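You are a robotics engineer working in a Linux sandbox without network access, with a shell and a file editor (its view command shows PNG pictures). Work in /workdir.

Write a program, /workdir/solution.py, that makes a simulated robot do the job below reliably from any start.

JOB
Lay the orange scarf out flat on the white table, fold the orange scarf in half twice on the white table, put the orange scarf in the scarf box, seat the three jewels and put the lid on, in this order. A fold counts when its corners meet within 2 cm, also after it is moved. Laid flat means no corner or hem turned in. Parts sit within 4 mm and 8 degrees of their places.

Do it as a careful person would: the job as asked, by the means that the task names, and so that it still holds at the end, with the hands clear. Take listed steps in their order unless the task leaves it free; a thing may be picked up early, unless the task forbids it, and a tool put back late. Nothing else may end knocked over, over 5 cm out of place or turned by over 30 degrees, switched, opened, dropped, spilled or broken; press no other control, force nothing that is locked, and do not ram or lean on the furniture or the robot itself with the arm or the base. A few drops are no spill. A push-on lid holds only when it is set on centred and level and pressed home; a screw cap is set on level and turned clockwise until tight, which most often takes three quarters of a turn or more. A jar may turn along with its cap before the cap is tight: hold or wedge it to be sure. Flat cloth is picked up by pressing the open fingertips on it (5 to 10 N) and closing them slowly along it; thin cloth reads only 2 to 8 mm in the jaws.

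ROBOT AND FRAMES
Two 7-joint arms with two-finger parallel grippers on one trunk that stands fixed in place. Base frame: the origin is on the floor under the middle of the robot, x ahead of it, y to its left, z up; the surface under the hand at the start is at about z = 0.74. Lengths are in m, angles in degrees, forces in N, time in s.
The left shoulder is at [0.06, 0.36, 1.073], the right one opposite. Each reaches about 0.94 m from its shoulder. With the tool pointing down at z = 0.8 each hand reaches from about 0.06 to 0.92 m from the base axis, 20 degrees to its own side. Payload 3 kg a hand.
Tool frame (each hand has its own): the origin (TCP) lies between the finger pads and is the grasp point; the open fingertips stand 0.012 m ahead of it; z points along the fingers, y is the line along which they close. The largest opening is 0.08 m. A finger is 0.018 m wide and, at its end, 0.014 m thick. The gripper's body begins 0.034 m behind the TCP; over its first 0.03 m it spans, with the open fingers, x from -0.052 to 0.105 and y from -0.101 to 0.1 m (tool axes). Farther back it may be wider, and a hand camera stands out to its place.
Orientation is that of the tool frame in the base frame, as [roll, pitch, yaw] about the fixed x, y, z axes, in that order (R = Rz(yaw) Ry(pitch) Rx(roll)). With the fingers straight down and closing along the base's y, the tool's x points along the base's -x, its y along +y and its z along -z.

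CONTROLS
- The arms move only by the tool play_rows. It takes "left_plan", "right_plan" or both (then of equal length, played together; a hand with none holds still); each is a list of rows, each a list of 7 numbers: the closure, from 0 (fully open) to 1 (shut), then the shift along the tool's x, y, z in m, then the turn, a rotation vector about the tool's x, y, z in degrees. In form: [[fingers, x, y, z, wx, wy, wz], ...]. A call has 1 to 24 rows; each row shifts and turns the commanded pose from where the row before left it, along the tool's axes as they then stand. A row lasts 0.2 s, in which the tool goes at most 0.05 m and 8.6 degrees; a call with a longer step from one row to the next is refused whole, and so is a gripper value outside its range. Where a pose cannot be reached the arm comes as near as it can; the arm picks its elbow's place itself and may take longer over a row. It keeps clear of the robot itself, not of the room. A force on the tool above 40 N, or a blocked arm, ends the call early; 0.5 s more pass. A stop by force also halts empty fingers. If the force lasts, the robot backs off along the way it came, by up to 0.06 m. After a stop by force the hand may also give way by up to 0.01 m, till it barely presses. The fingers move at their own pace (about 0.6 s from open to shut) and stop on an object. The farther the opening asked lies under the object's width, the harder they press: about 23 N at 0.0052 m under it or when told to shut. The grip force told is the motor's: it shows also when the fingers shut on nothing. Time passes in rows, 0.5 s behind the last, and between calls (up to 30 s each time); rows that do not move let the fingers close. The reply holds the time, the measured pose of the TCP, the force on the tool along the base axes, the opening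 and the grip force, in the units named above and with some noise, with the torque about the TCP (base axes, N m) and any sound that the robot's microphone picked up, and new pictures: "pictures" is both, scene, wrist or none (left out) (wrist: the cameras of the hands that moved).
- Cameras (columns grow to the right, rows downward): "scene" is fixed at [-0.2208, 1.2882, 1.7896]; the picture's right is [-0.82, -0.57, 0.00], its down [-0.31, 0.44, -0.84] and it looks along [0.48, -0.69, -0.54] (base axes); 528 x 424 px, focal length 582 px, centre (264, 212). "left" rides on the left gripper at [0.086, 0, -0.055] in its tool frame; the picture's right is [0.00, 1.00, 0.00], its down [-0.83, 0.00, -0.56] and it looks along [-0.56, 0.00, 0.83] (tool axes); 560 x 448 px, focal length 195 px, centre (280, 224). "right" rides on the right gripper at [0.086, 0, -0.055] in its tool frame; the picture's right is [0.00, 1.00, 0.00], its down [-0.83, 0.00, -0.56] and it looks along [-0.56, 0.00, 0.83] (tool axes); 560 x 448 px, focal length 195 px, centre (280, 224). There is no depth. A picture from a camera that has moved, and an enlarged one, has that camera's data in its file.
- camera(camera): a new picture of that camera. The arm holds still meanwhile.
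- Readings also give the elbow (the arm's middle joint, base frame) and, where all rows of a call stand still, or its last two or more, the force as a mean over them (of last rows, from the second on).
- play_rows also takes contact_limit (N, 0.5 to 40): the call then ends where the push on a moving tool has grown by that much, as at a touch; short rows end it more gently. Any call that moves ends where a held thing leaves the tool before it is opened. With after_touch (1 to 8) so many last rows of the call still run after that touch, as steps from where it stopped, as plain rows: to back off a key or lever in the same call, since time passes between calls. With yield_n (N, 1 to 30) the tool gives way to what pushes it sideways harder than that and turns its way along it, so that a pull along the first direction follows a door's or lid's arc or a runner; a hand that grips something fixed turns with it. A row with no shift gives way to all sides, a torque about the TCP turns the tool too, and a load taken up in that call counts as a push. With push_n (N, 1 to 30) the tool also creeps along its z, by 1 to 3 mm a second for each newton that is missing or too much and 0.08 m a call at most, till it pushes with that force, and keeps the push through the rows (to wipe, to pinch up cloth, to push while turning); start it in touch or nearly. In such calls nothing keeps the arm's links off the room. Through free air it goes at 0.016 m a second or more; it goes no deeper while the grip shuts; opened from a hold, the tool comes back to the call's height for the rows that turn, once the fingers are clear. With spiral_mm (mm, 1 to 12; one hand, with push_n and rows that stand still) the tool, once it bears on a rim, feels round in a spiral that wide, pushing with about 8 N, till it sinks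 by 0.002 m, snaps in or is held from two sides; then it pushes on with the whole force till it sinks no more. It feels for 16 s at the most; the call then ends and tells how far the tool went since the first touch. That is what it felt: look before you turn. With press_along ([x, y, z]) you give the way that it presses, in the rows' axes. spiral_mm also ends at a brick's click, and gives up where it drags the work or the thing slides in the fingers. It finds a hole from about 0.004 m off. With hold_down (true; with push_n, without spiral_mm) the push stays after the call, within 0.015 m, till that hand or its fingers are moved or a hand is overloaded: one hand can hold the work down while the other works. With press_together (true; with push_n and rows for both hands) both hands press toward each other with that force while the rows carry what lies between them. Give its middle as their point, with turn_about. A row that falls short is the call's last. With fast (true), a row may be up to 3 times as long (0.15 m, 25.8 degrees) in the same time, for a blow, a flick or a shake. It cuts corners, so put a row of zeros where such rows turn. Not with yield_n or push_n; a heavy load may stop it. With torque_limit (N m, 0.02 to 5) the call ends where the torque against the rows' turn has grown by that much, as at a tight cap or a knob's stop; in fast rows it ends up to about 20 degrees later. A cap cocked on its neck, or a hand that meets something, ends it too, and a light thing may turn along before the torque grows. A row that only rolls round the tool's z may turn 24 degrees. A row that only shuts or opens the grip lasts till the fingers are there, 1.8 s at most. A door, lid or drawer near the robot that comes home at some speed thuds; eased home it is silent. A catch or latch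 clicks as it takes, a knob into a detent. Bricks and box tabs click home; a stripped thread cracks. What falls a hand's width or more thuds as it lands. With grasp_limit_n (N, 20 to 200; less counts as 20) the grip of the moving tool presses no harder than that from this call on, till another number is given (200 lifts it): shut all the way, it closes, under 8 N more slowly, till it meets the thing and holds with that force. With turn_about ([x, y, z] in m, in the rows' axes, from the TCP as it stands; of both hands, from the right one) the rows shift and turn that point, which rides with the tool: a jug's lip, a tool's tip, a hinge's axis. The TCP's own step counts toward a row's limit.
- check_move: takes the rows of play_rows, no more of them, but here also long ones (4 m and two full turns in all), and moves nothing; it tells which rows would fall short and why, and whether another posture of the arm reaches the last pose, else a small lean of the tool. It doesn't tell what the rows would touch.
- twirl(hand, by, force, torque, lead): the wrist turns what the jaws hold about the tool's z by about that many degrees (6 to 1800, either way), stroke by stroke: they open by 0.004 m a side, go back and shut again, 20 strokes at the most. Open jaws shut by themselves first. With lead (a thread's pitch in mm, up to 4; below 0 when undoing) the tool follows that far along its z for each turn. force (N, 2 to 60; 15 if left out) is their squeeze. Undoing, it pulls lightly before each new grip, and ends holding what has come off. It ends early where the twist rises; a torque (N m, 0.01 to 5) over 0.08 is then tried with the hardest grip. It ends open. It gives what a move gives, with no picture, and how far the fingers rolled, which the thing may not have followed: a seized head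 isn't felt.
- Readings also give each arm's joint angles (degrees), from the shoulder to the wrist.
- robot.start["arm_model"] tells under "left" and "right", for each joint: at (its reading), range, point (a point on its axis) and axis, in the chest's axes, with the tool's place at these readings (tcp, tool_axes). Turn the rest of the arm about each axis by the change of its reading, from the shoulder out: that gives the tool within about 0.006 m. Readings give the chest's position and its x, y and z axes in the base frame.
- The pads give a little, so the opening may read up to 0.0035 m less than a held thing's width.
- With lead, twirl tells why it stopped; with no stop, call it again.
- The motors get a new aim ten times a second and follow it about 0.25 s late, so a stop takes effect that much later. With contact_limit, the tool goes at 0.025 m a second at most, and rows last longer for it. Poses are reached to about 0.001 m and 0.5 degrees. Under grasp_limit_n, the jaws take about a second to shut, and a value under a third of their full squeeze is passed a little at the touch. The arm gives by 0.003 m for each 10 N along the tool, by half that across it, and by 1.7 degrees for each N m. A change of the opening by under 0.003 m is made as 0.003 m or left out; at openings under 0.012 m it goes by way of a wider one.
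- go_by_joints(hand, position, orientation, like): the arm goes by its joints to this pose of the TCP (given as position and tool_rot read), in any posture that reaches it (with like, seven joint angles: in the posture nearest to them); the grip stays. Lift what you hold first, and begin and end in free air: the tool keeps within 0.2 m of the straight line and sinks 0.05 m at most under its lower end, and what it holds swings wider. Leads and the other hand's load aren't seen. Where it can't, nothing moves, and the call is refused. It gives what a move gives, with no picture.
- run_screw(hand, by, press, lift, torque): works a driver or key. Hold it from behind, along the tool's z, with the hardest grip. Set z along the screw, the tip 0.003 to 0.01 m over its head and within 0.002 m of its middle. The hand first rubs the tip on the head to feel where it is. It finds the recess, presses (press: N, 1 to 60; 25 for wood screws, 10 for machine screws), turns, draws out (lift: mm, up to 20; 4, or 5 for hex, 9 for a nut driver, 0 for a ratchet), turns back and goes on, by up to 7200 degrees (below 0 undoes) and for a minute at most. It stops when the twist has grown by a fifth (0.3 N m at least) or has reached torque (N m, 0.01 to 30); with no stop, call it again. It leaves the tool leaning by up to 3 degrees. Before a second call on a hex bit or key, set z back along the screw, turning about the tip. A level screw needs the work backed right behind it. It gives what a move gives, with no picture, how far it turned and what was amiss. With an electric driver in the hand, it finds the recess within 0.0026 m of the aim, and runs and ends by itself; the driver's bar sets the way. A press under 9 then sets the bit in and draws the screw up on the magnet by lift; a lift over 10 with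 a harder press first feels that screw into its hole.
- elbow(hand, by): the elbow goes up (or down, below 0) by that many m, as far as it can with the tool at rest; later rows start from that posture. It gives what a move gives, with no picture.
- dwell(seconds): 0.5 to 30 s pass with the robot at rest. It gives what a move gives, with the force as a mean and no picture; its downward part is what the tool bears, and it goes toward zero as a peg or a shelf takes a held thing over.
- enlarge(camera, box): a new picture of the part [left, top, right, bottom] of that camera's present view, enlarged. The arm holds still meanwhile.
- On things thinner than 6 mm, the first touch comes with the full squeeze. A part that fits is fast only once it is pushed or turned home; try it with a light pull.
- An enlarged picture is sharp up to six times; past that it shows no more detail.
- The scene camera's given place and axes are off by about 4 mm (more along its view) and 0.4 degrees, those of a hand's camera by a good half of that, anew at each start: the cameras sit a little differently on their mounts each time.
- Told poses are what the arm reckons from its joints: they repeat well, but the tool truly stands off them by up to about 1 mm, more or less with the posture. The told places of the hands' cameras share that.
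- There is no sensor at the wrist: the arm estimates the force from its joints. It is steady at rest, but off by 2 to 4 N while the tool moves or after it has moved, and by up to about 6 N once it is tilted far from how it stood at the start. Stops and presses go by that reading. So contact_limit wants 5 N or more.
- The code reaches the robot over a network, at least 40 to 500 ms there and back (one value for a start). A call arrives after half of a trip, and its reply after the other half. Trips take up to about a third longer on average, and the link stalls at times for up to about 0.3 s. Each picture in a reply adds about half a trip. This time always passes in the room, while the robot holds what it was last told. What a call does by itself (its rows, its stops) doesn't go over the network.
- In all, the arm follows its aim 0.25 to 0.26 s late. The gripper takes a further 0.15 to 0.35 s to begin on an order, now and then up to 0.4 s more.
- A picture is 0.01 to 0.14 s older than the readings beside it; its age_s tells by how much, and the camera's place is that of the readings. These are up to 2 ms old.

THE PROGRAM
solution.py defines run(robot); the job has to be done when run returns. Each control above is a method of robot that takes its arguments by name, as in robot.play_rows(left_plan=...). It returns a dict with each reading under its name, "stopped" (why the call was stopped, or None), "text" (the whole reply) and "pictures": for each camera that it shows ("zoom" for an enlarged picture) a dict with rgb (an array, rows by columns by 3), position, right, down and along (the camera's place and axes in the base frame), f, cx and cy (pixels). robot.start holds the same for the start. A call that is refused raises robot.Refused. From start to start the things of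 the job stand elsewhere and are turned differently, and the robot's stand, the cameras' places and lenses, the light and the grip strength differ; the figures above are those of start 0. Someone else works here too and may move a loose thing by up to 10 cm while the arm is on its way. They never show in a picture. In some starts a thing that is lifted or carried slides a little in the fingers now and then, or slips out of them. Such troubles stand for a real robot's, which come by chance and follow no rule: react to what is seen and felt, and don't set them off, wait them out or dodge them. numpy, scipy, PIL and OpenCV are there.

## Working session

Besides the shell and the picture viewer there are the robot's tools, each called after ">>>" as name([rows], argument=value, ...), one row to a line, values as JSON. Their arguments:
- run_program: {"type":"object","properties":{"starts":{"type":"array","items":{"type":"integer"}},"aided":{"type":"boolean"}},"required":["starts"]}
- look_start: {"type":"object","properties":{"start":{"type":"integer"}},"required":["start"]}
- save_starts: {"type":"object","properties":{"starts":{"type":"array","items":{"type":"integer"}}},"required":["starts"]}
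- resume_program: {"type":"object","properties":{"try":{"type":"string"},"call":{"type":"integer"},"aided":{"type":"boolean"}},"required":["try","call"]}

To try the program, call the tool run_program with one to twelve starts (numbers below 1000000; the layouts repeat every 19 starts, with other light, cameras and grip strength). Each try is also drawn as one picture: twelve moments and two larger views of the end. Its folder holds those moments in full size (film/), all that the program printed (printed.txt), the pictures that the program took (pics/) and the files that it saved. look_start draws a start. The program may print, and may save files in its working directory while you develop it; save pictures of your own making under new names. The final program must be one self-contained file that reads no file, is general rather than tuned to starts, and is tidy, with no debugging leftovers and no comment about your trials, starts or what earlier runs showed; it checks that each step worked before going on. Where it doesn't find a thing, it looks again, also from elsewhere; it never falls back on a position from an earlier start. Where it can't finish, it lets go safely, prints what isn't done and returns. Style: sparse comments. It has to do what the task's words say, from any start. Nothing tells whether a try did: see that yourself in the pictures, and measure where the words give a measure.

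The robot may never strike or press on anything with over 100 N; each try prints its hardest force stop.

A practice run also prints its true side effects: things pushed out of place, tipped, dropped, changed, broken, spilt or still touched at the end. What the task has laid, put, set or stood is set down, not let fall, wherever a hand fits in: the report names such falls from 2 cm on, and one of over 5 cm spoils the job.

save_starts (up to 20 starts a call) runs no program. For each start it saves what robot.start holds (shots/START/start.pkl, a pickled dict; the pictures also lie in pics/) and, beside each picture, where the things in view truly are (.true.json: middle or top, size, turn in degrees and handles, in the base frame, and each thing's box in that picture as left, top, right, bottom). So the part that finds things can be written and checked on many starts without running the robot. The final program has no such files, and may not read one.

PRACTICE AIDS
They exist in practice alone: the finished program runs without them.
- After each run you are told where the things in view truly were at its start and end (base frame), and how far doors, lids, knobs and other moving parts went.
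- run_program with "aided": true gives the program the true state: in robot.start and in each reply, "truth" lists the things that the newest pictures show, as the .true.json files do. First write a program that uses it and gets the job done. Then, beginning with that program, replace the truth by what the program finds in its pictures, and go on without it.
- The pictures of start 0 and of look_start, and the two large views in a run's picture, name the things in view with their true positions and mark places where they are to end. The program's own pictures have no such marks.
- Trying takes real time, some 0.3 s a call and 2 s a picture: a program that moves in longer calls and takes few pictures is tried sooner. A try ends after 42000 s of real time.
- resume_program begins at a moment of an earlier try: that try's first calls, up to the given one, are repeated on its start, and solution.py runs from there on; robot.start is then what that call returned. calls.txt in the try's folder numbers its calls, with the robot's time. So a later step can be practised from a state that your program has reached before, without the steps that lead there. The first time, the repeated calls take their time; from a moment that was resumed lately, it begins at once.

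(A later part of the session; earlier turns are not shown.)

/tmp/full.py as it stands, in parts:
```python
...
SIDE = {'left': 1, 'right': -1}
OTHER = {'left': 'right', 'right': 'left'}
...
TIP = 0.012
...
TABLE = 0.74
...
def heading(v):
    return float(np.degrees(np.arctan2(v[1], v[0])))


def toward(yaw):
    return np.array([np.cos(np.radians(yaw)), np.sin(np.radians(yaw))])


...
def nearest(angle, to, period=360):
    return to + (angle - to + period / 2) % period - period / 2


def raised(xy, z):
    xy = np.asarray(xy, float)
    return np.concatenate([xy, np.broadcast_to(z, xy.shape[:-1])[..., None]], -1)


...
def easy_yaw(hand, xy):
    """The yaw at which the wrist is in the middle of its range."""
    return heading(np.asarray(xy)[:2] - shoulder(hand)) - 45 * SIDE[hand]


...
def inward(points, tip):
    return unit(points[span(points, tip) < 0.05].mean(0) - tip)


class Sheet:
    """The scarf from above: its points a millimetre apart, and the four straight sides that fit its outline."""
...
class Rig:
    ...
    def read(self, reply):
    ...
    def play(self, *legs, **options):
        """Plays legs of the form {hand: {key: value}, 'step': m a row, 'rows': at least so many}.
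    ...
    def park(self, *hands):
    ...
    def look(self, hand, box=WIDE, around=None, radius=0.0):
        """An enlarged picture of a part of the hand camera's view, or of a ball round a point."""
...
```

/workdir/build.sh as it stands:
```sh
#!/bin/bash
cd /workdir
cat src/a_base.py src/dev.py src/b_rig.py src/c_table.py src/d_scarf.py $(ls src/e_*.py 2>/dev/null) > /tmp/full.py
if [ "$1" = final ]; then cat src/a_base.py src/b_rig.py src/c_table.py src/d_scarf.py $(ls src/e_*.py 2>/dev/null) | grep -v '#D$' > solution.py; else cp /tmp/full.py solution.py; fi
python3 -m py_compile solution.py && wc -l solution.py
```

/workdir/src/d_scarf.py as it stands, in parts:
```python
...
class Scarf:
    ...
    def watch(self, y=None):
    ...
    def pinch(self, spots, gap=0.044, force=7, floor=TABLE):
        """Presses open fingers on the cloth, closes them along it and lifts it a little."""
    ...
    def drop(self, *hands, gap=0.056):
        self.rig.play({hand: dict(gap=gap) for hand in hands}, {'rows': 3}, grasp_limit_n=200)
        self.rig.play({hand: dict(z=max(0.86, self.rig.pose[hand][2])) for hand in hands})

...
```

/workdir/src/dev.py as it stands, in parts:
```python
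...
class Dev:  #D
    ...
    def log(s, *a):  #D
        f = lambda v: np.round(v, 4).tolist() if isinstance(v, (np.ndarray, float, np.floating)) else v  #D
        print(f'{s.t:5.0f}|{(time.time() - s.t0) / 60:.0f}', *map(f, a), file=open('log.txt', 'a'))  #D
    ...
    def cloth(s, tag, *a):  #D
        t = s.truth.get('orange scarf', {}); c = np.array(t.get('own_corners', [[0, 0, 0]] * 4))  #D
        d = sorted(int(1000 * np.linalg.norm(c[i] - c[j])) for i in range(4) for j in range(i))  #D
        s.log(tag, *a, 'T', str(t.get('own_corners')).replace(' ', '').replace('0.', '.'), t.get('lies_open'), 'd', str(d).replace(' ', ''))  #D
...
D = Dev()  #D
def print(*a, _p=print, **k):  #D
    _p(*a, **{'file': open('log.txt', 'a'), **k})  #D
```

```bash
cd /workdir; cat dev/tag.py dev/rect.py dev/cc.py; python3 dev/s.py 041 115,117,118,119 'watch|hung|K' 230 | cut -c1-230 | tail -62
```

```text
# tag.py run starts regex [offset,offset] : the pictures taken just before log lines that match
import sys,re,glob
sys.path[:0]=['/workdir/dev']; from v import load,sheet
run,starts,pat=sys.argv[1:4]; kw=dict(a.split('=') for a in sys.argv[4:]); offs=[int(o) for o in kw.pop('o','0').split(',')]; top=int(kw.pop('n',99)); ims=[]
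for d in sorted(glob.glob(f'/workdir/runs/{run}_start*'),key=lambda d:int(d.split('start')[-1])):
    k=d.split('start')[-1]
    if starts!='all' and k not in starts.split(','): continue
    P=load(d.split('/')[-1]); n=0
    for l in open(d+'/log.txt'):
        if re.search(pat,l) and n<top:
            n+=1; t=float(l.split('|')[0]); i=max(j for j,p in enumerate(P) if p['t']<=t+.6)
            ims+=[(P[i+o]['pic']['rgb'],f"{k}:{i+o} {P[i+o]['tag']} {P[i+o]['t']:.0f}") for o in offs if i+o<len(P)]
sheet(ims,**{k:int(v) for k,v in kw.items()})
# rect.py run starts regex [n] [cols] [w]: rectified top views (with true corners) of the pictures just before matching log lines
import sys,re,glob,numpy as np,cv2
sys.path[:0]=['/workdir/dev','/workdir']; from v import load,sheet
import solution as S
run,starts,pat=sys.argv[1:4]; kw=dict(a.split('=') for a in sys.argv[4:]); top=int(kw.pop('n',99)); R=float(kw.pop('r',.22)); z=float(kw.pop('z',.742)); at=kw.pop('at','mean'); ims=[]
for d in sorted(glob.glob(f'/workdir/runs/{run}_start*'),key=lambda d:int(d.split('start')[-1])):
    k=d.split('start')[-1]
    if starts!='all' and k not in starts.split(','): continue
    P=load(d.split('/')[-1]); n=0; last=-99
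    for l in open(d+'/log.txt'):
        if re.search(pat,l) and n<top:
            t=float(l.split('|')[0])
            if t-last<float(kw.get('skip',0)): continue
            last=t; n+=1; p=[p for p in P if p['t']<=t+.6][-1]
            v=S.View(p['pic'],p['white'] if p['white'] is not None else np.ones(3),p['mount']); c=np.array(p['truth'].get('orange scarf',{}).get('own_corners',[[.55,0,.74]]*4))
            m=c.mean(0) if at=='mean' else c[np.argmin(c@eval(at))]
            F=S.Frame(m); g=F.grid((2*R*.8,2*R),R/200); im=np.clip(v.sample(S.raised(g,z)),0,255).astype(np.uint8).copy()
            for i,q in enumerate(c):
                u=(F.local(q)+(R*.8,R))/(R/200); cv2.circle(im,(int(u[1]),int(u[0])),4,[(255,0,0),(0,0,255),(0,160,0),(0,0,0)][i],2)
            ims.append((im,f"{k} {t:.0f}"))
kw.pop('skip',0); sheet(ims,**{k:int(v) for k,v in kw.items()})
# cc.py run start:time,... : rectified crops round the four true corners
import sys,numpy as np,cv2
sys.path[:0]=['/workdir/dev','/workdir']; from v import load,sheet
import solution as S
run=sys.argv[1]; ims=[]; R=float(sys.argv[3]) if len(sys.argv)>3 else .05
for it in sys.argv[2].split(','):
    k,t=it.split(':'); P=load(f'{run}_start{k}'); p=min(P,key=lambda p:abs(p['t']-float(t)))
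    v=S.View(p['pic'],p['white'] if p['white'] is not None else np.ones(3),p['mount']); c=np.array(p['truth']['orange scarf']['own_corners'])
    for q in sorted(c,key=lambda q:(q[0]>c[:,0].mean(),q[1])):
        g=S.Frame(q).grid((2*R,2*R),R/125); im=np.clip(v.sample(S.raised(g,.742)),0,255).astype(np.uint8).copy()
        cv2.circle(im,(125,125),3,(0,0,255),1); ims.append((im,f'{k} z{q[2]*1000-741:.0f}'))
sheet(ims,cols=8,w=250)
703|125 watch .247 sides [172,183,181,174] miss [34,2,4,8] 43 T [[.334,.005,.734],[.342,-.003,.741],[.347,.001,.725],[.34,.006,.733]] .26 d [6,11,12,13,16,17]
727|129 hung [16,23,-25,98,-7,37,-52] T [[.77,.457,1.083],[.777,.455,1.08],[.775,.454,1.077],[.772,.458,1.077]] .1 d [3,5,6,6,7,8]
== 117
112|6 watch .212 sides [243,141,232,89] miss [0,8,21,25] -15 T [[.575,.215,.741],[.647,.096,.741],[.532,.054,.784],[.6,.14,.762]] .2 d [67,81,111,129,139,172]
200|29 watch .359 sides [427,162,182,187] miss [17,5,4,1] -4 T [[.401,.184,.745],[.535,-.037,.741],[.463,-.161,.741],[.55,-.067,.744]] .35 d [33,128,143,258,291,350]
311|63 watch .498 sides [208,497,207,201] miss [0,16,6,2] -43 T [[.39,.164,.743],[.726,.15,.752],[.743,-.143,.753],[.738,.163,.741]] .5 d [20,293,306,336,348,467]
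423|95 watch .477 sides [2313,2806,329,353] miss [19,2329,22,0] 3 T [[.4,.119,.758],[.734,.147,.766],[.769,-.123,.749],[.725,.13,.741]] .46 d [31,256,272,325,335,441]
532|119 watch .446 sides [528,232,211,180] miss [21,30,0,0] 45 T [[.418,.198,.754],[.712,.142,.741],[.759,-.123,.741],[.723,.109,.748]] .43 d [35,234,269,299,317,468]
640|139 watch .96 sides [358,355,318,353] miss [10,27,22,5] -1 T [[.409,.183,.741],[.733,.145,.746],[.747,-.123,.746],[.443,-.143,.752]] .91 d [268,304,326,327,408,455]
656|141 watch .872 sides [353,297,342,321] miss [0,1,17,10] -5 T [[.36,.174,.716],[.679,.132,.751],[.667,-.165,.741],[.346,-.152,.726]] .88 d [297,321,323,326,438,458]
684|143 hung T [[.851,.169,1.09],[.832,.143,.788],[.829,-.16,.793],[.856,-.133,1.099]] .13 d [302,303,303,308,416,443]
702|145 watch .968 sides [346,363,349,322] miss [0,30,18,9] -4 T [[.404,.174,.741],[.723,.14,.751],[.719,-.166,.743],[.407,-.145,.754]] .92 d [306,312,319,320,425,463]
717|147 watch .881 sides [349,303,346,319] miss [0,2,15,9] -3 T [[.362,.171,.716],[.675,.142,.751],[.671,-.164,.742],[.344,-.146,.73]] .89 d [306,316,317,327,439,456]
742|149 hung T [[.845,.171,1.093],[.836,.143,.787],[.838,-.161,.79],[.853,-.135,1.1]] .13 d [304,306,307,311,418,449]
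== 118
102|5 watch .259 sides [273,150,198,125] miss [12,33,24,3] 7 T [[.599,.03,.741],[.697,-.021,.741],[.637,-.115,.763],[.63,-.011,.787]] .21 d [68,81,106,110,113,151]
252|57 watch .488 sides [484,198,199,201] miss [6,9,1,0] 43 T [[.394,.098,.746],[.726,.087,.747],[.732,-.23,.742],[.745,.08,.743]] .49 d [20,310,317,332,351,471]
360|88 watch .524 sides [220,534,252,189] miss [1,26,33,0] -39 T [[.393,.111,.745],[.73,.099,.75],[.766,-.192,.741],[.715,.095,.741]] .52 d [17,291,293,322,337,480]
464|113 watch .967 sides [361,346,324,357] miss [10,24,18,18] 4 T [[.387,.094,.748],[.722,.08,.752],[.74,-.202,.75],[.44,-.234,.757]] .92 d [282,301,332,335,422,460]
481|115 watch .894 sides [355,296,340,331] miss [0,0,6,9] -4 T [[.351,.117,.736],[.689,.066,.747],[.66,-.251,.754],[.344,-.217,.72]] .91 d [318,319,334,342,447,480]
508|118 hung T [[.838,.11,1.108],[.825,.072,.771],[.869,-.232,.797],[.846,-.206,1.106]] .14 d [308,310,316,339,435,463]
526|120 watch .996 sides [350,341,349,357] miss [5,21,5,11] -4 T [[.4,.117,.747],[.74,.078,.747],[.724,-.249,.752],[.409,-.207,.759]] .96 d [317,324,327,342,436,488]
542|122 watch .905 sides [353,300,347,328] miss [0,0,5,10] -4 T [[.348,.114,.729],[.687,.073,.747],[.669,-.253,.752],[.346,-.216,.721]] .92 d [326,326,330,341,447,488]
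568|124 hung T [[.839,.112,1.107],[.827,.073,.77],[.874,-.236,.794],[.847,-.209,1.105]] .13 d [313,313,321,339,438,469]
588|126 watch 1.0 sides [351,345,349,355] miss [4,22,5,11] -4 T [[.399,.116,.748],[.738,.076,.747],[.721,-.253,.752],[.405,-.209,.759]] .96 d [319,325,329,341,438,489]
603|128 watch .905 sides [352,297,348,332] miss [0,0,4,11] -5 T [[.348,.113,.734],[.689,.068,.747],[.664,-.258,.752],[.345,-.215,.717]] .92 d [323,326,328,344,446,487]
631|131 hung T [[.838,.11,1.108],[.825,.075,.771],[.871,-.237,.796],[.845,-.205,1.108]] .14 d [314,315,316,339,438,467]
650|133 watch 1.001 sides [350,345,351,355] miss [4,20,4,11] -5 T [[.4,.116,.749],[.738,.072,.747],[.715,-.258,.752],[.4,-.21,.76]] .96 d [318,326,330,340,440,488]
666|135 watch .909 sides [347,304,349,332] miss [0,0,4,11] -4 T [[.348,.11,.735],[.689,.072,.747],[.67,-.257,.752],[.346,-.213,.724]] .93 d [323,328,329,343,446,488]
692|137 hung T [[.839,.107,1.106],[.824,.075,.769],[.849,-.242,.795],[.847,-.204,1.103]] .16 d [310,311,319,338,435,467]
711|139 watch 1.003 sides [352,344,351,358] miss [4,22,4,12] -4 T [[.399,.112,.747],[.739,.076,.748],[.725,-.254,.752],[.41,-.212,.759]] .96 d [317,324,330,341,437,490]
726|140 watch .912 sides [354,300,349,332] miss [0,0,4,11] -5 T [[.348,.114,.733],[.688,.07,.748],[.666,-.258,.752],[.346,-.215,.718]] .93 d [324,328,329,343,446,489]
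752|143 hung T [[.837,.108,1.111],[.828,.074,.772],[.865,-.237,.797],[.844,-.206,1.109]] .14 d [314,314,314,340,438,467]
771|145 watch 1.009 sides [352,345,352,357] miss [5,20,5,12] -5 T [[.399,.116,.746],[.739,.072,.748],[.717,-.258,.752],[.4,-.211,.76]] .97 d [320,327,330,342,441,490]
788|146 watch 1.007 sides [352,343,351,358] miss [5,19,5,12] -5 T [[.399,.116,.746],[.739,.072,.748],[.717,-.258,.752],[.4,-.211,.76]] .97 d [320,327,330,342,441,490]
804|147 watch .916 sides [353,302,349,334] miss [0,1,4,12] -5 T [[.349,.116,.737],[.691,.072,.748],[.669,-.256,.752],[.345,-.214,.721]] .94 d [328,328,330,344,449,490]
830|150 hung T [[.839,.112,1.108],[.831,.078,.77],[.856,-.238,.794],[.845,-.203,1.105]] .15 d [313,315,317,339,437,470]
== 119
90|4 watch .253 sides [314,194,205,199] miss [57,20,73,9] -13 T [[.613,.015,.741],[.693,-.059,.746],[.597,-.141,.752],[.646,-.048,.783]] .21 d [60,82,109,109,126,157]
236|52 watch .5 sides [509,221,184,224] miss [23,29,1,0] 43 T [[.471,.148,.741],[.758,.093,.741],[.793,-.166,.741],[.775,.118,.742]] .5 d [30,261,284,292,305,449]
332|78 watch .337 sides [322,120,182,240] miss [24,9,7,13] 0 T [[.506,-.014,.749],[.574,-.084,.741],[.461,-.294,.741],[.602,-.094,.741]] .34 d [29,97,125,238,244,283]
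384|87 watch .288 sides [241,199,284,103] miss [18,55,41,12] 42 T [[.495,-.038,.751],[.596,-.206,.741],[.593,-.276,.763],[.615,-.207,.741]] .27 d [19,73,75,196,207,257]
494|112 watch .94 sides [358,334,319,360] miss [11,26,0,12] 3 T [[.456,.142,.748],[.776,.141,.757],[.789,-.174,.753],[.501,-.191,.758]] .9 d [288,315,320,336,431,459]
510|114 watch .899 sides [352,321,335,321] miss [0,1,10,9] 0 T [[.401,.136,.719],[.723,.123,.757],[.744,-.189,.741],[.406,-.194,.752]] .91 d [313,324,331,338,448,473]
537|117 hung T [[.865,.131,1.102],[.865,.121,.78],[.85,-.199,.764],[.867,-.184,1.095]] .15 d [315,320,322,331,438,472]
556|118 watch .984 sides [341,361,354,336] miss [0,19,7,9] -1 T [[.455,.136,.753],[.781,.123,.756],[.8,-.219,.741],[.467,-.189,.749]] .95 d [325,326,334,342,442,495]
572|119 watch .923 sides [344,320,352,329] miss [0,0,6,11] -1 T [[.397,.136,.74],[.731,.12,.756],[.74,-.221,.741],[.404,-.186,.737]] .94 d [322,334,337,341,448,495]
598|122 hung T [[.859,.139,1.105],[.868,.119,.776],[.864,-.21,.77],[.865,-.177,1.098]] .13 d [316,329,329,329,437,483]
617|124 watch 1.0 sides [346,360,354,342] miss [0,19,6,8] -2 T [[.451,.144,.75],[.782,.12,.756],[.788,-.224,.741],[.456,-.187,.75]] .97 d [331,331,334,344,447,499]
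632|125 watch .933 sides [349,317,352,335] miss [0,1,5,10] -3 T [[.402,.147,.743],[.737,.118,.756],[.737,-.225,.741],[.4,-.183,.737]] .95 d [330,336,339,343,452,500]
658|128 hung T [[.86,.148,1.103],[.876,.117,.773],[.867,-.212,.775],[.862,-.178,1.103]] .12 d [326,329,329,331,442,487]
677|130 watch 1.01 sides [349,359,354,346] miss [0,17,5,10] -3 T [[.452,.149,.749],[.786,.12,.756],[.786,-.224,.741],[.452,-.185,.749]] .97 d [333,335,336,344,452,500]
693|131 watch .931 sides [353,318,352,326] miss [0,0,4,11] -1 T [[.396,.142,.729],[.73,.125,.756],[.742,-.217,.741],[.403,-.191,.737]] .95 d [333,335,340,342,455,498]
720|134 hung T [[.856,.143,1.109],[.872,.123,.779],[.864,-.207,.77],[.864,-.184,1.097]] .12 d [327,327,330,330,442,487]
738|136 watch 1.014 sides [351,356,355,349] miss [0,17,6,9] -2 T [[.447,.143,.749],[.781,.123,.756],[.789,-.221,.741],[.456,-.19,.749]] .98 d [333,334,334,344,451,499]
754|137 watch .925 sides [350,317,352,326] miss [0,0,4,11] -1 T [[.394,.141,.731],[.729,.124,.756],[.738,-.22,.741],[.401,-.188,.736]] .94 d [329,336,338,344,453,498]
781|140 hung T [[.856,.144,1.11],[.869,.123,.779],[.865,-.207,.772],[.863,-.184,1.1]] .12 d [328,328,330,331,444,487]
800|142 watch 1.014 sides [350,356,354,350] miss [0,15,5,10] -2 T [[.446,.143,.75],[.779,.123,.756],[.786,-.222,.741],[.452,-.19,.749]] .98 d [333,333,335,345,452,498]
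815|143 watch .929 sides [351,319,353,328] miss [0,0,4,11] -2 T [[.395,.141,.737],[.731,.124,.756],[.74,-.22,.741],[.402,-.188,.737]] .95 d [329,336,339,344,453,499]
844|146 hung T [[.858,.142,1.106],[.874,.119,.776],[.869,-.212,.771],[.864,-.187,1.1]] .12 d [329,329,331,331,445,487]
862|148 watch 1.013 sides [350,357,353,348] miss [0,17,5,9] -2 T [[.445,.144,.749],[.78,.126,.755],[.789,-.218,.741],[.455,-.188,.749]] .98 d [332,335,335,344,451,499]
878|149 watch .933 sides [353,318,352,329] miss [0,0,5,10] -1 T [[.395,.143,.738],[.732,.125,.756],[.74,-.219,.741],[.401,-.188,.736]] .95 d [331,337,340,344,455,500]
```

```bash
cd /workdir; python3 dev/cc.py 041 115:366,115:558,118:526,118:771,119:556,119:862,117:702,116:457 0.06
```

```text
(no output)
```

View /workdir/pics/a.png

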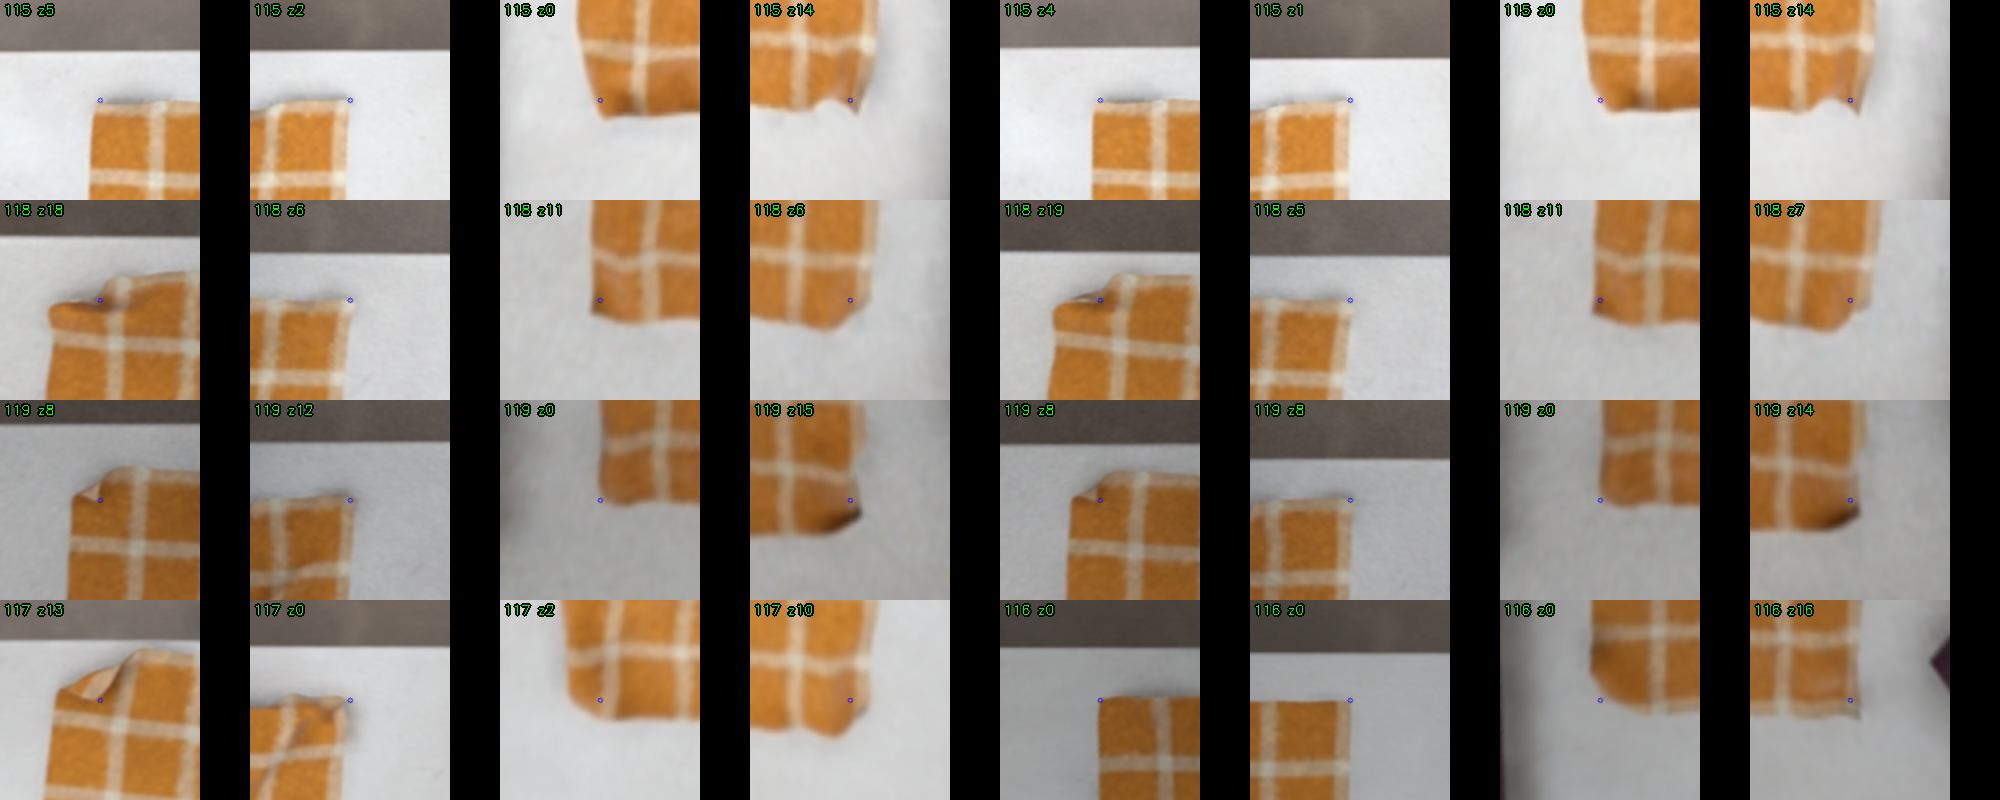

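```bash
cd /workdir; cat exp/e_exp.py; cat runs/041_start118/calls.txt | awk 'NR<4 || (NR%25==0)' | cut -c1-120 | head -20; ls runs | tail -70 | tr '\n' ' '; nproc; uptime
```

```text
def setup(robot):
    import os
    D.n = int(os.getcwd().split('/')[-1].split('_')[0])
    rig = Rig(robot); bench = Bench(rig); f = f'/workdir/exp/state{D.start}.pkl'
    if os.path.exists(f):
        st = pickle.load(open(f, 'rb')); rig.mount, rig.white = st.pop('mount'), st.pop('white')
        for k, v in st.items(): setattr(bench, k, Frame(*v) if k in ('table', 'box', 'lid', 'work') else v)
    else:
        bench.prepare()
        pickle.dump(dict(mount=rig.mount, white=rig.white, edge=bench.edge, jewels=bench.jewels, **{k: (getattr(bench, k).xy, getattr(bench, k).yaw) for k in ('table', 'box', 'lid', 'work')}), open(f, 'wb'))
    scarf = Scarf(rig, bench); scarf.lane = bench.work.xy[1]
    return rig, bench, scarf


def run(robot):
    try:
        rig, bench, scarf = setup(robot)
        experiment(rig, bench, scarf)
    except Trouble as t: D.trouble(t, rig)
    except Exception: import traceback; D.log('CRASH', traceback.format_exc())
1 2.2 s play_rows
2 2.3 s enlarge
3 2.6 s enlarge
25 48.0 s play_rows
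50 89.6 s play_rows
75 140.6 s play_rows
100 200.1 s enlarge
125 258.1 s play_rows
150 332.6 s play_rows
175 393.2 s play_rows
200 455.1 s play_rows
225 516.8 s play_rows
250 575.4 s play_rows
275 635.8 s play_rows
300 692.0 s play_rows
325 747.2 s play_rows
350 804.3 s play_rows
033_start17 033_start5 033_start7 033_start8 034_start69 034_start70 034_start71 034_start72 034_start73 034_start74 034_start75 034_start76 034_start77 034_start78 034_start79 034_start80 035_start0 035_start11 035_start13 035_start14 035_start5 035_start7 035_start8 036_start0 036_start11 036_start13 036_start14 036_start16 036_start17 036_start5 036_start7 036_start8 037_start70 038_start70 039_start81 039_start82 039_start83 039_start84 039_start85 039_start86 039_start87 039_start88 039_start89 039_start90 039_start91 039_start92 040_start100 040_start101 040_start103 040_start106 040_start108 040_start109 040_start110 040_start87 040_start93 040_start94 040_start96 040_start97 041_start111 041_start112 041_start113 041_start114 041_start115 041_start116 041_start117 041_start118 041_start119 041_start122 041_start123 041_start126 2
 05:39:10 up 1 day, 35 min,  0 users,  load average: 0.00, 0.01, 0.00
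```

```bash
cd /workdir; cat > dev/dev4.py <<'E'
# dev4.py: true corner deviations from the best-fitting flat square at every near-flat watch
import sys,re,glob,numpy as np,json
def dev(c):
    c=np.array(c); m=c[:,:2].mean(0); a=np.arctan2(*(c[:,:2]-m).T[::-1]); 
    order=[np.argmax((c[:,:2]-m)@k) for k in ((-1,1),(-1,-1),(1,-1),(1,1))]
    c=c[order]; s=[int(1000*np.linalg.norm(c[i,:2]-c[(i+1)%4,:2])) for i in range(4)]; d=[int(1000*np.linalg.norm(c[i,:2]-c[i+2,:2])) for i in range(2)]
    return s,d,[int(round(1000*z-741)) for z in c[:,2]]
if __name__=='__main__':
  for run in sys.argv[1:]:
    for d in sorted(glob.glob(f'/workdir/runs/{run}_start*'),key=lambda d:int(d.split('start')[-1])):
        n=0; rounds=0
        try: L=open(d+'/log.txt').read().split('\n')
        except: continue
        for l in L:
            rounds+=' apex ' in l
            m=re.search(r'watch ([\d.]+) sides.*miss (\[.*?\]).* T (\[\[.*\]\]) ([\d.]+)',l)
            if m and float(m[1])>.85:
                c=eval(m[3])
                if min(q[2] for q in c)<.739 or min(q[0] for q in c)<.36 or (n and float(m[1])<.97): continue
                n+=1
                if n<4: print(d.split('/')[-1],l.split('|')[0],'r',rounds,*dev(c),m[2],m[4])
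E
python3 dev/dev4.py 032 033 034 040 041 | sed 's/, /,/g; s/_start/:/' | cut -c1-110
```

```text
032:58   274 r 1 [352,285,304,343] [444,461] [0,0,28,0] [11,14,0,7] 0.87
032:60   214 r 1 [350,347,335,288] [491,440] [1,0,0,0] [8,7,3,0] 0.89
032:60   270 r 1 [350,352,346,351] [499,490] [0,0,0,0] [3,3,6,2] 0.97
032:61   336 r 2 [354,335,265,339] [451,461] [0,0,6,0] [16,7,6,22] 0.87
032:63   390 r 3 [332,306,327,278] [479,398] [7,16,3,0] [8,21,0,0] 0.84
032:64   403 r 2 [349,340,346,356] [492,490] [0,1,23,0] [2,7,0,3] 0.98
032:65   215 r 1 [352,313,323,252] [467,409] [0,0,12,5] [4,12,0,0] 0.83
032:66   251 r 1 [348,343,330,286] [484,438] [0,10,0,0] [6,7,10,0] 0.89
034:69   551 r 3 [336,333,339,355] [497,465] [0,0,1,3] [0,10,9,6] 0.97
034:70   219 r 1 [346,346,313,349] [480,478] [1,0,0,0] [0,9,21,10] 0.96
034:70   270 r 1 [349,349,340,352] [492,490] [2,0,0,0] [0,7,13,5] 0.99
034:70   320 r 1 [349,350,343,353] [494,492] [2,0,0,1] [0,6,12,4] 0.98
034:71   330 r 3 [352,319,306,339] [489,439] [0,1,0,0] [10,7,0,21] 0.91
034:71   380 r 3 [351,350,341,351] [496,488] [0,2,0,0] [2,2,10,3] 0.97
034:72   392 r 1 [341,332,312,337] [491,442] [4,10,0,10] [13,10,3,14] 0.96
034:72   445 r 1 [339,339,333,341] [495,461] [5,9,0,7] [7,8,6,7] 0.98
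034:73   220 r 1 [357,243,333,354] [424,479] [0,0,0,0] [15,6,0,8] 0.85
034:73   269 r 1 [351,342,341,355] [484,498] [1,0,18,0] [2,0,5,5] 0.98
034:73   610 r 2 [354,344,321,343] [490,472] [7,0,3,0] [8,6,5,17] 0.97
034:75   466 r 3 [318,284,318,347] [479,412] [2,24,0,4] [8,30,0,19] 0.9
034:75   523 r 3 [314,321,341,344] [496,435] [10,12,4,9] [2,27,1,8] 0.96
034:75   578 r 3 [318,309,341,348] [498,429] [5,8,3,9] [9,30,3,9] 0.97
034:76   331 r 2 [337,326,316,344] [489,445] [4,22,0,0] [4,14,0,18] 0.94
034:76   381 r 2 [345,346,339,352] [498,478] [4,18,0,2] [0,6,4,5] 0.97
034:77   458 r 3 [355,315,310,353] [478,462] [3,0,0,0] [12,4,0,8] 0.93
034:77   516 r 3 [348,353,337,351] [498,483] [8,0,0,0] [0,3,6,4] 0.96
034:77   609 r 3 [348,354,339,350] [497,485] [8,0,0,0] [0,4,7,3] 0.97
034:78   238 r 1 [340,342,335,346] [498,465] [0,7,9,11] [4,11,0,5] 0.97
034:78   289 r 1 [345,346,340,350] [502,475] [0,8,8,11] [3,8,0,3] 0.98
034:79   425 r 2 [290,310,318,350] [471,424] [4,4,0,0] [12,7,0,9] 0.85
034:79   483 r 2 [343,349,340,341] [490,481] [2,2,3,1] [0,4,10,5] 0.95
034:79   538 r 2 [348,352,343,331] [487,485] [0,1,3,1] [0,4,8,5] 0.95
034:80   283 r 2 [332,293,314,343] [477,426] [5,14,0,12] [11,26,0,7] 0.9
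041:111   257 r 2 [353,349,295,338] [486,456] [0,0,2,4] [17,3,12,7] 0.95
041:111   326 r 2 [356,350,343,354] [493,498] [0,0,2,0] [1,0,12,5] 1.0
041:111   342 r 2 [356,350,344,354] [494,498] [-1,0,2,0] [0,0,12,5] 1.0
041:112   290 r 1 [348,326,316,350] [483,464] [0,0,26,4] [12,7,0,5] 0.91
041:112   356 r 1 [346,351,342,349] [499,482] [0,0,0,4] [4,1,4,4] 0.97
041:113   220 r 1 [344,342,332,350] [497,470] [1,0,0,0] [8,6,7,8] 0.96
041:114   267 r 1 [258,325,339,329] [418,462] [12,0,4,0] [8,6,0,0] 0.84
041:114   451 r 2 [350,344,347,354] [495,492] [1,0,0,0] [0,0,5,5] 0.98
041:115   301 r 2 [349,310,292,351] [465,454] [0,1,0,14] [11,9,0,11] 0.89
041:115   368 r 2 [345,347,318,352] [489,474] [2,5,0,14] [0,4,14,7] 0.96
041:115   430 r 2 [345,349,320,353] [491,475] [2,5,0,14] [1,4,14,6] 0.97
041:116   329 r 2 [354,339,317,332] [478,470] [0,1,0,19] [5,7,18,1] 0.96
041:116   393 r 2 [354,345,338,345] [491,485] [0,0,0,17] [1,2,12,3] 0.97
041:116   457 r 2 [354,346,341,346] [493,487] [0,0,0,16] [1,2,10,2] 1.0
041:117   640 r 7 [327,304,268,326] [455,408] [0,11,5,5] [10,27,22,5] 0.91
041:118   464 r 3 [332,301,282,335] [460,422] [7,16,9,11] [10,24,18,18] 0.92
041:118   526 r 3 [324,317,327,342] [488,436] [6,18,11,6] [5,21,5,11] 0.96
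041:118   588 r 3 [325,319,329,341] [489,438] [7,18,11,6] [4,22,5,11] 0.96
041:119   494 r 3 [336,288,315,320] [459,431] [7,17,12,16] [11,26,0,12] 0.9
041:119   556 r 3 [325,334,342,326] [495,442] [12,8,0,15] [0,19,7,9] 0.95
041:119   617 r 3 [331,334,344,331] [498,447] [9,9,0,15] [0,19,6,8] 0.97
041:122   366 r 3 [344,347,331,339] [496,466] [4,4,4,0] [1,5,3,13] 0.96
041:122   424 r 3 [348,351,342,345] [500,479] [4,4,0,0] [0,4,8,11] 0.98
041:122   484 r 3 [349,352,343,345] [501,480] [3,4,0,0] [0,3,8,10] 0.97
041:123   204 r 1 [343,308,238,338] [400,459] [1,8,0,9] [7,20,30,8] 0.9
041:123   271 r 1 [348,352,340,344] [502,476] [1,5,0,11] [2,5,2,3] 0.96
041:126   431 r 3 [354,266,334,348] [477,441] [0,3,0,0] [13,11,0,13] 0.85
041:126   493 r 3 [348,346,337,351] [495,481] [1,3,4,0] [0,1,10,8] 0.97
```

```bash
cd /workdir; python3 dev/rect.py 041 all ' trail ' r=.2 at='(1,1.2,0)' cols=8 w=250 skip=40 n=3
```

```text
(no output)
```

View /workdir/pics/a.png

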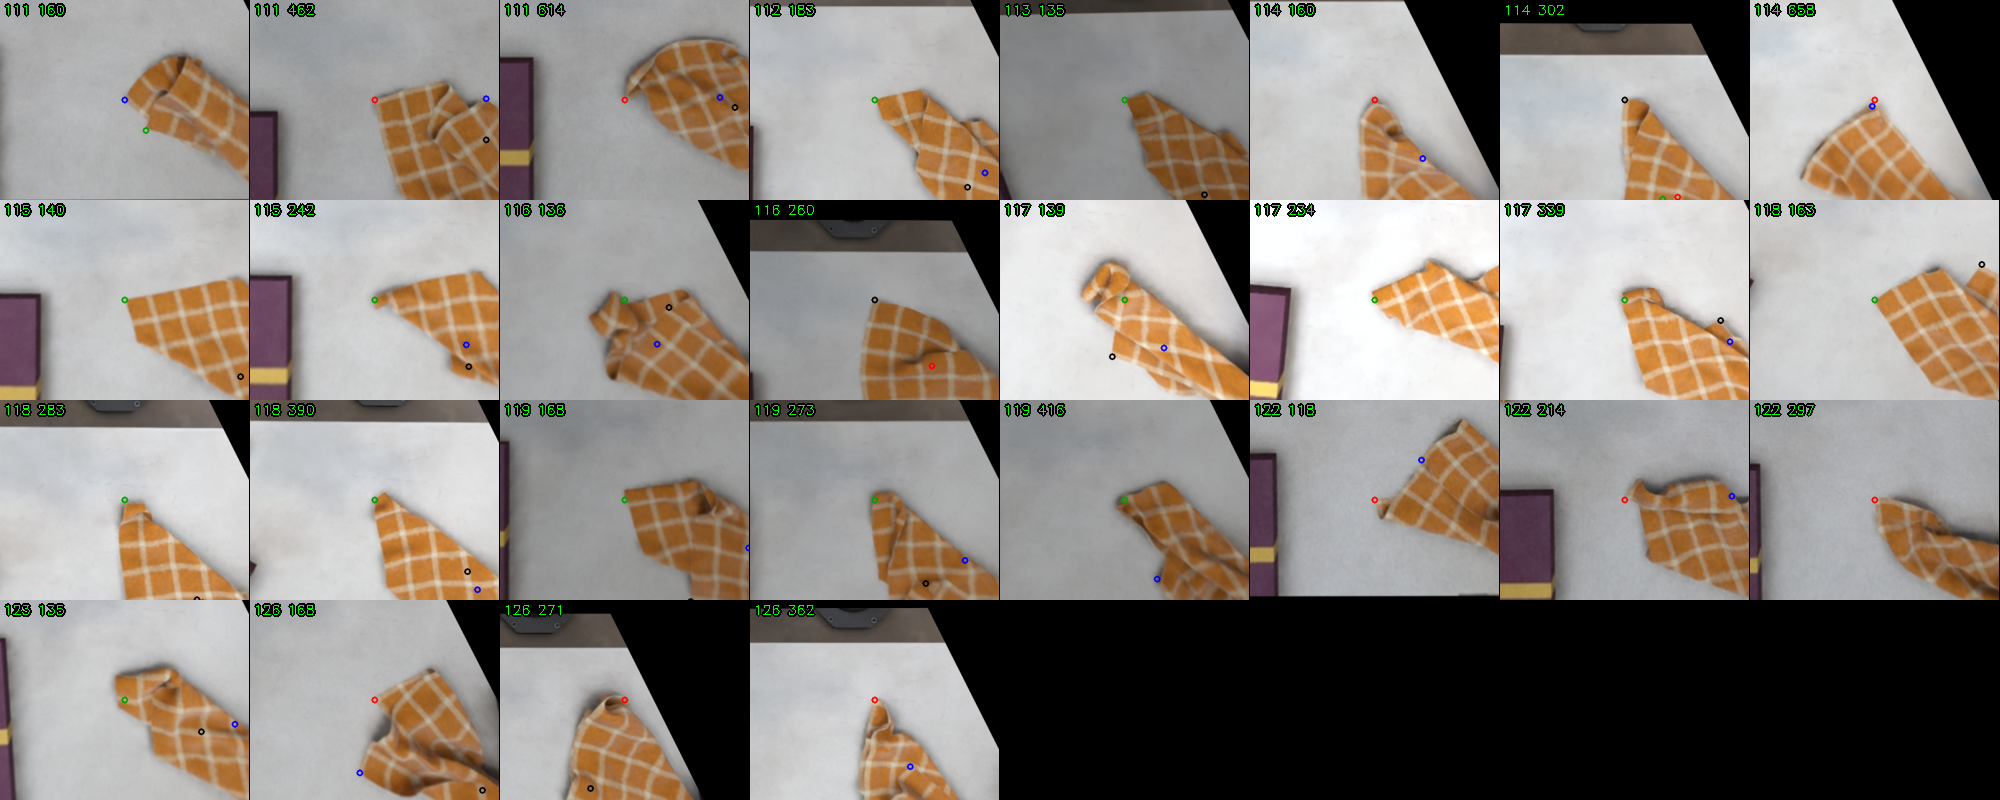

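```bash
cd /workdir; python3 dev/rect.py 040 all ' trail ' r=.2 at='(1,1.2,0)' cols=8 w=250 skip=40 n=3; cp pics/a.png pics/b1.png;  python3 dev/rect.py 034 all ' trail ' r=.2 at='(1,1.2,0)' cols=8 w=250 skip=40 n=2; python3 -c "
import cv2,numpy as np
a=cv2.imread('/workdir/pics/b1.png');b=cv2.imread('/workdir/pics/a.png');cv2.imwrite('/workdir/pics/a.png',np.vstack([a,b]))"
```

```text
(no output)
```

View /workdir/pics/a.png

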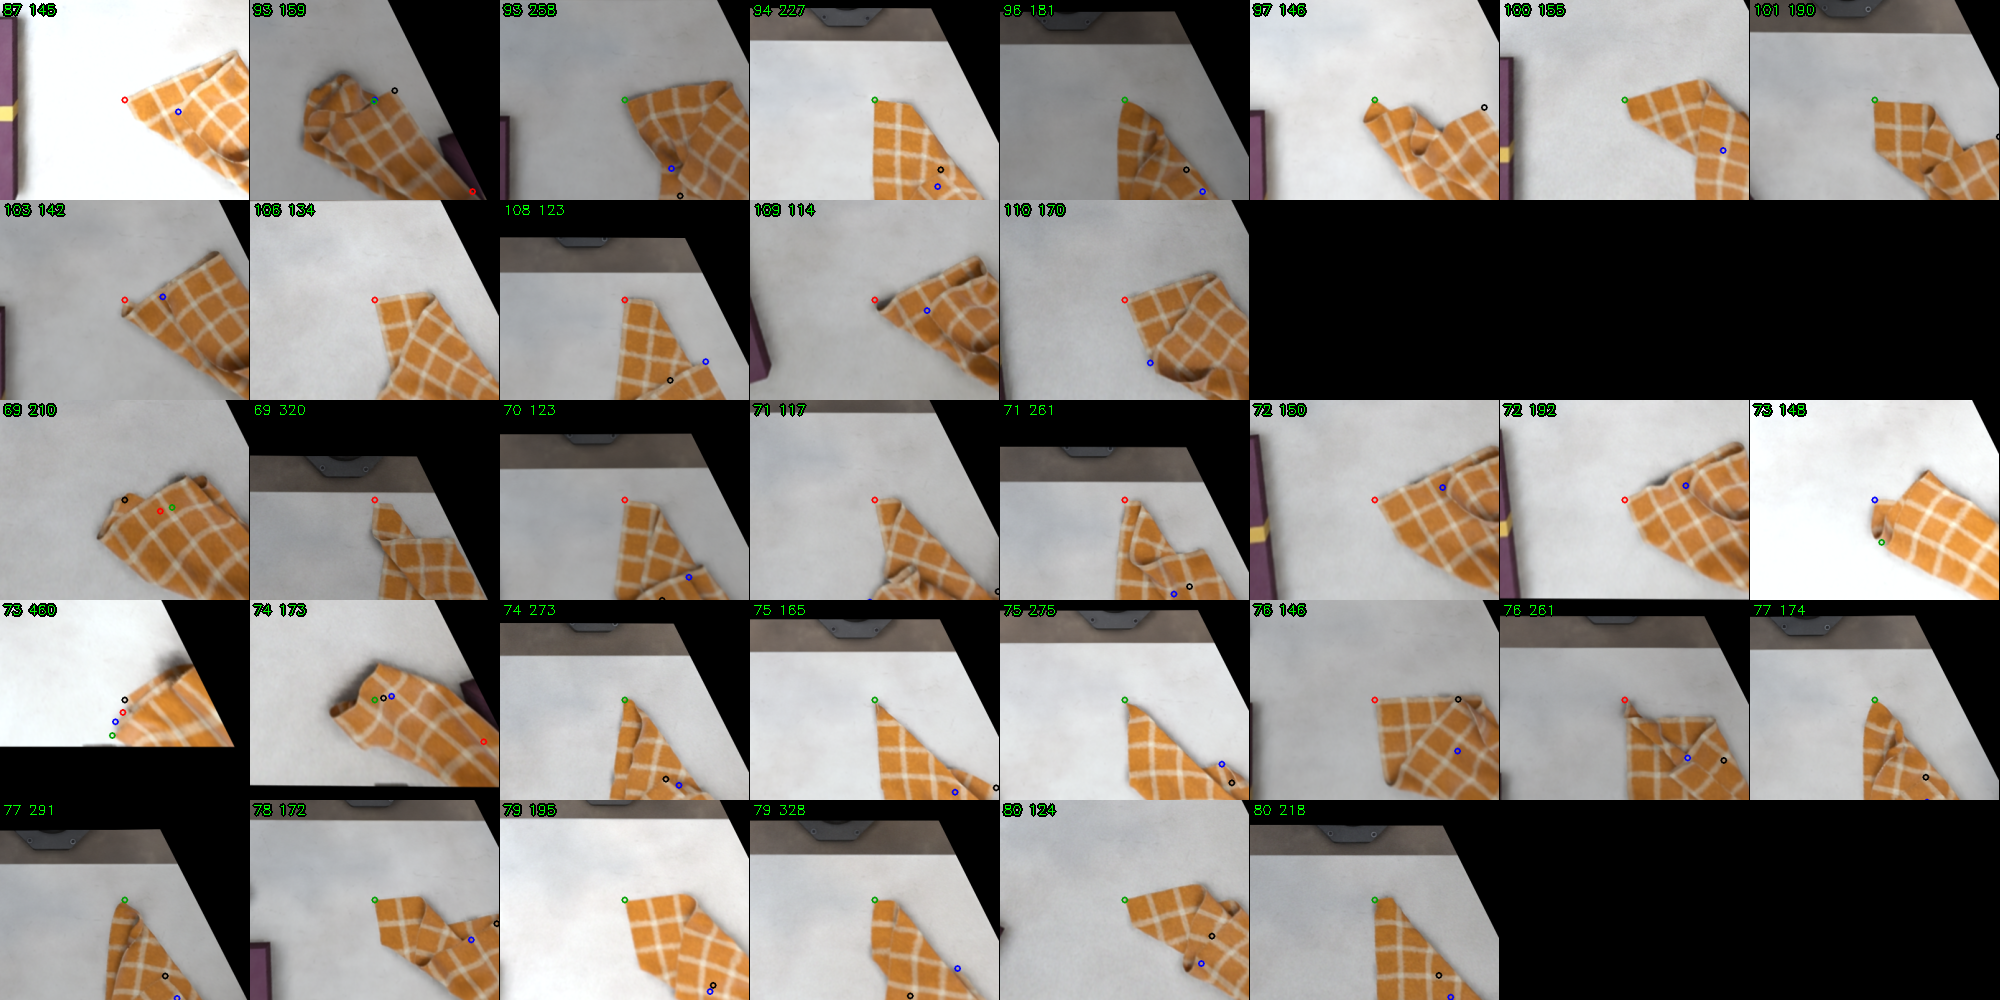

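```bash
cd /workdir; cp -r src old/src_041; cat exp/e_exp.py > src/e_exp.py; cat >> src/e_exp.py <<'E'


def corner_look(rig, hand, xy, tag):
    rig.play({hand: dict(z=0.85)})
    rig.look(hand, around=raised(xy, TABLE), radius=0.06); D.cloth(tag)


def wipe(rig, hand, corner, out, first, last, height, **options):
    yaw = nearest(out, easy_yaw(hand, corner) + 20 * SIDE[hand], 180)
    a, b = corner + first * toward(out), corner + last * toward(out)
    rig.play({hand: dict(xy=a, z=0.8, yaw=yaw, gap=0.004, lean=0, roll=0)}, {hand: dict(z=TABLE + TIP + height + 0.01)}, {hand: dict(z=TABLE + TIP + height), 'step': 0.005})
    rig.play({hand: dict(xy=b), 'step': 0.008}, **options)


def experiment(rig, bench, scarf):
    sheet = scarf.watch()
    near = {'left': sheet.tip[Sheet.NEAR_LEFT], 'right': sheet.tip[Sheet.NEAR_RIGHT]}
    for hand, wait in (('left', 0.5), ('right', 30)):
        tip = near[hand]; along = inward(sheet.points, tip)
        rig.park(OTHER[hand])
        yaw = nearest(heading(along) - 90, easy_yaw(hand, tip) + 20 * SIDE[hand], 180)
        scarf.pinch({hand: dict(xy=tip + 0.02 * along, yaw=yaw, lean=0, roll=0)})
        rig.read(rig.robot.dwell(seconds=wait))
        scarf.drop(hand)
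        corner_look(rig, hand, tip, 'exp released ' + hand)
        rig.read(rig.robot.dwell(seconds=15))
        corner_look(rig, hand, tip, 'exp waited ' + hand)
        wipe(rig, hand, tip, heading(-along), -0.09, 0.01, 0.004)
        corner_look(rig, hand, tip, 'exp wiped ' + hand)
        wipe(rig, hand, tip, heading(-along), -0.09, -0.01, 0.002)
        rig.play({hand: {}, 'rows': 15}, push_n=5)
        corner_look(rig, hand, tip, 'exp pressed ' + hand)
    scarf.watch()
E
./build.sh
```

```text
1522 solution.py
```

>>> resume_program(try="034_start70", call=117, aided=true)

```text
start 70: the program ran to its end; ended at 429 s after 50 calls; force stops 0; side effects: none; picture: runs/042_start70/film.png
truly, at the start (base frame, m): orange scarf middle [0.664, -0.002, 0.761], its own corners [[0.662, 0.105, 0.741], [0.753, 0.035, 0.741], [0.572, -0.147, 0.741], [0.681, 0.059, 0.8]], 21% lying open; white table top [0.685, 0.04, 0.74], turned 0.0 degrees; scarf box inside top [0.714, 0.354, 0.744], turned 110.0 degrees; scarf box middle [0.704, 0.38, 0.763], turned 20.0 degrees; scarf box lid middle [0.723, -0.319, 0.761], turned -142.0 degrees; scarf ring middle [0.47, -0.285, 0.752], turned 46.0 degrees; round brooch middle [0.471, 0.092, 0.749], turned 144.0 degrees; square brooch middle [0.495, -0.361, 0.749], turned -63.0 degrees
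truly, at the end (base frame, m): orange scarf middle [0.6, -0.011, 0.741], its own corners [[0.773, -0.178, 0.741], [0.425, -0.182, 0.741], [0.427, 0.164, 0.743], [0.774, 0.163, 0.741]], 97% lying open; white table top [0.685, 0.04, 0.74], turned 0.0 degrees; scarf box inside top [0.714, 0.354, 0.744], turned 110.0 degrees; scarf box middle [0.704, 0.38, 0.763], turned 20.0 degrees; scarf box lid middle [0.723, -0.366, 0.761], turned -90.0 degrees; scarf ring middle [0.47, -0.285, 0.752], turned 46.0 degrees; round brooch middle [0.499, 0.518, 0.749], turned 144.0 degrees; square brooch middle [0.495, -0.361, 0.749], turned -63.0 degrees
```

```bash
cd /workdir; python3 dev/s.py 042 70 'exp|watch|pinched|TROUB|CRASH|K' 200; python3 dev/tag.py 042 70 ' exp ' cols=4 w=400
```

```text
== 70
272|36 watch 1.014 sides [351,352,352,351] miss [0,6,14,5] 0 T [[.792,-.178,.741],[.443,-.181,.741],[.442,.168,.743],[.794,.162,.741]] .99 d [340,349,349,352,490,492]
288|38 pinched {L: .0008} T [[.783,-.168,.741],[.437,-.172,.741],[.441,.168,.742],[.781,.169,.742]] .96 d [337,340,340,346,479,484]
294|38 exp released L T [[.783,-.168,.741],[.437,-.172,.741],[.441,.168,.742],[.781,.169,.742]] .96 d [337,340,340,346,479,484]
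311|39 exp waited L T [[.783,-.168,.741],[.437,-.172,.741],[.441,.168,.742],[.781,.169,.742]] .96 d [337,340,340,346,479,484]
320|40 exp wiped L T [[.783,-.168,.741],[.437,-.172,.741],[.436,.172,.742],[.781,.169,.742]] .97 d [337,344,345,346,484,485]
330|42 exp pressed L T [[.783,-.168,.741],[.437,-.172,.741],[.435,.173,.743],[.781,.169,.742]] .97 d [337,345,346,346,484,487]
351|45 pinched {R: .0024} T [[.773,-.178,.741],[.452,-.157,.761],[.427,.164,.743],[.774,.163,.741]] .96 d [322,322,341,347,454,486]
386|53 exp released R T [[.772,-.178,.741],[.436,-.176,.741],[.427,.164,.743],[.774,.163,.741]] .97 d [336,340,341,347,478,485]
403|54 exp waited R T [[.772,-.178,.741],[.436,-.176,.741],[.427,.164,.743],[.774,.163,.741]] .97 d [336,340,341,347,478,485]
412|55 exp wiped R T [[.772,-.178,.741],[.427,-.181,.741],[.427,.164,.743],[.774,.163,.741]] .97 d [341,345,345,347,485,488]
422|56 exp pressed R T [[.773,-.178,.741],[.425,-.182,.741],[.427,.164,.743],[.774,.163,.741]] .97 d [341,346,347,348,486,490]
429|56 watch 1.013 sides [355,350,352,350] miss [3,9,14,4] 0 T [[.773,-.178,.741],[.425,-.182,.741],[.427,.164,.743],[.774,.163,.741]] .97 d [341,346,347,348,486,490]
```

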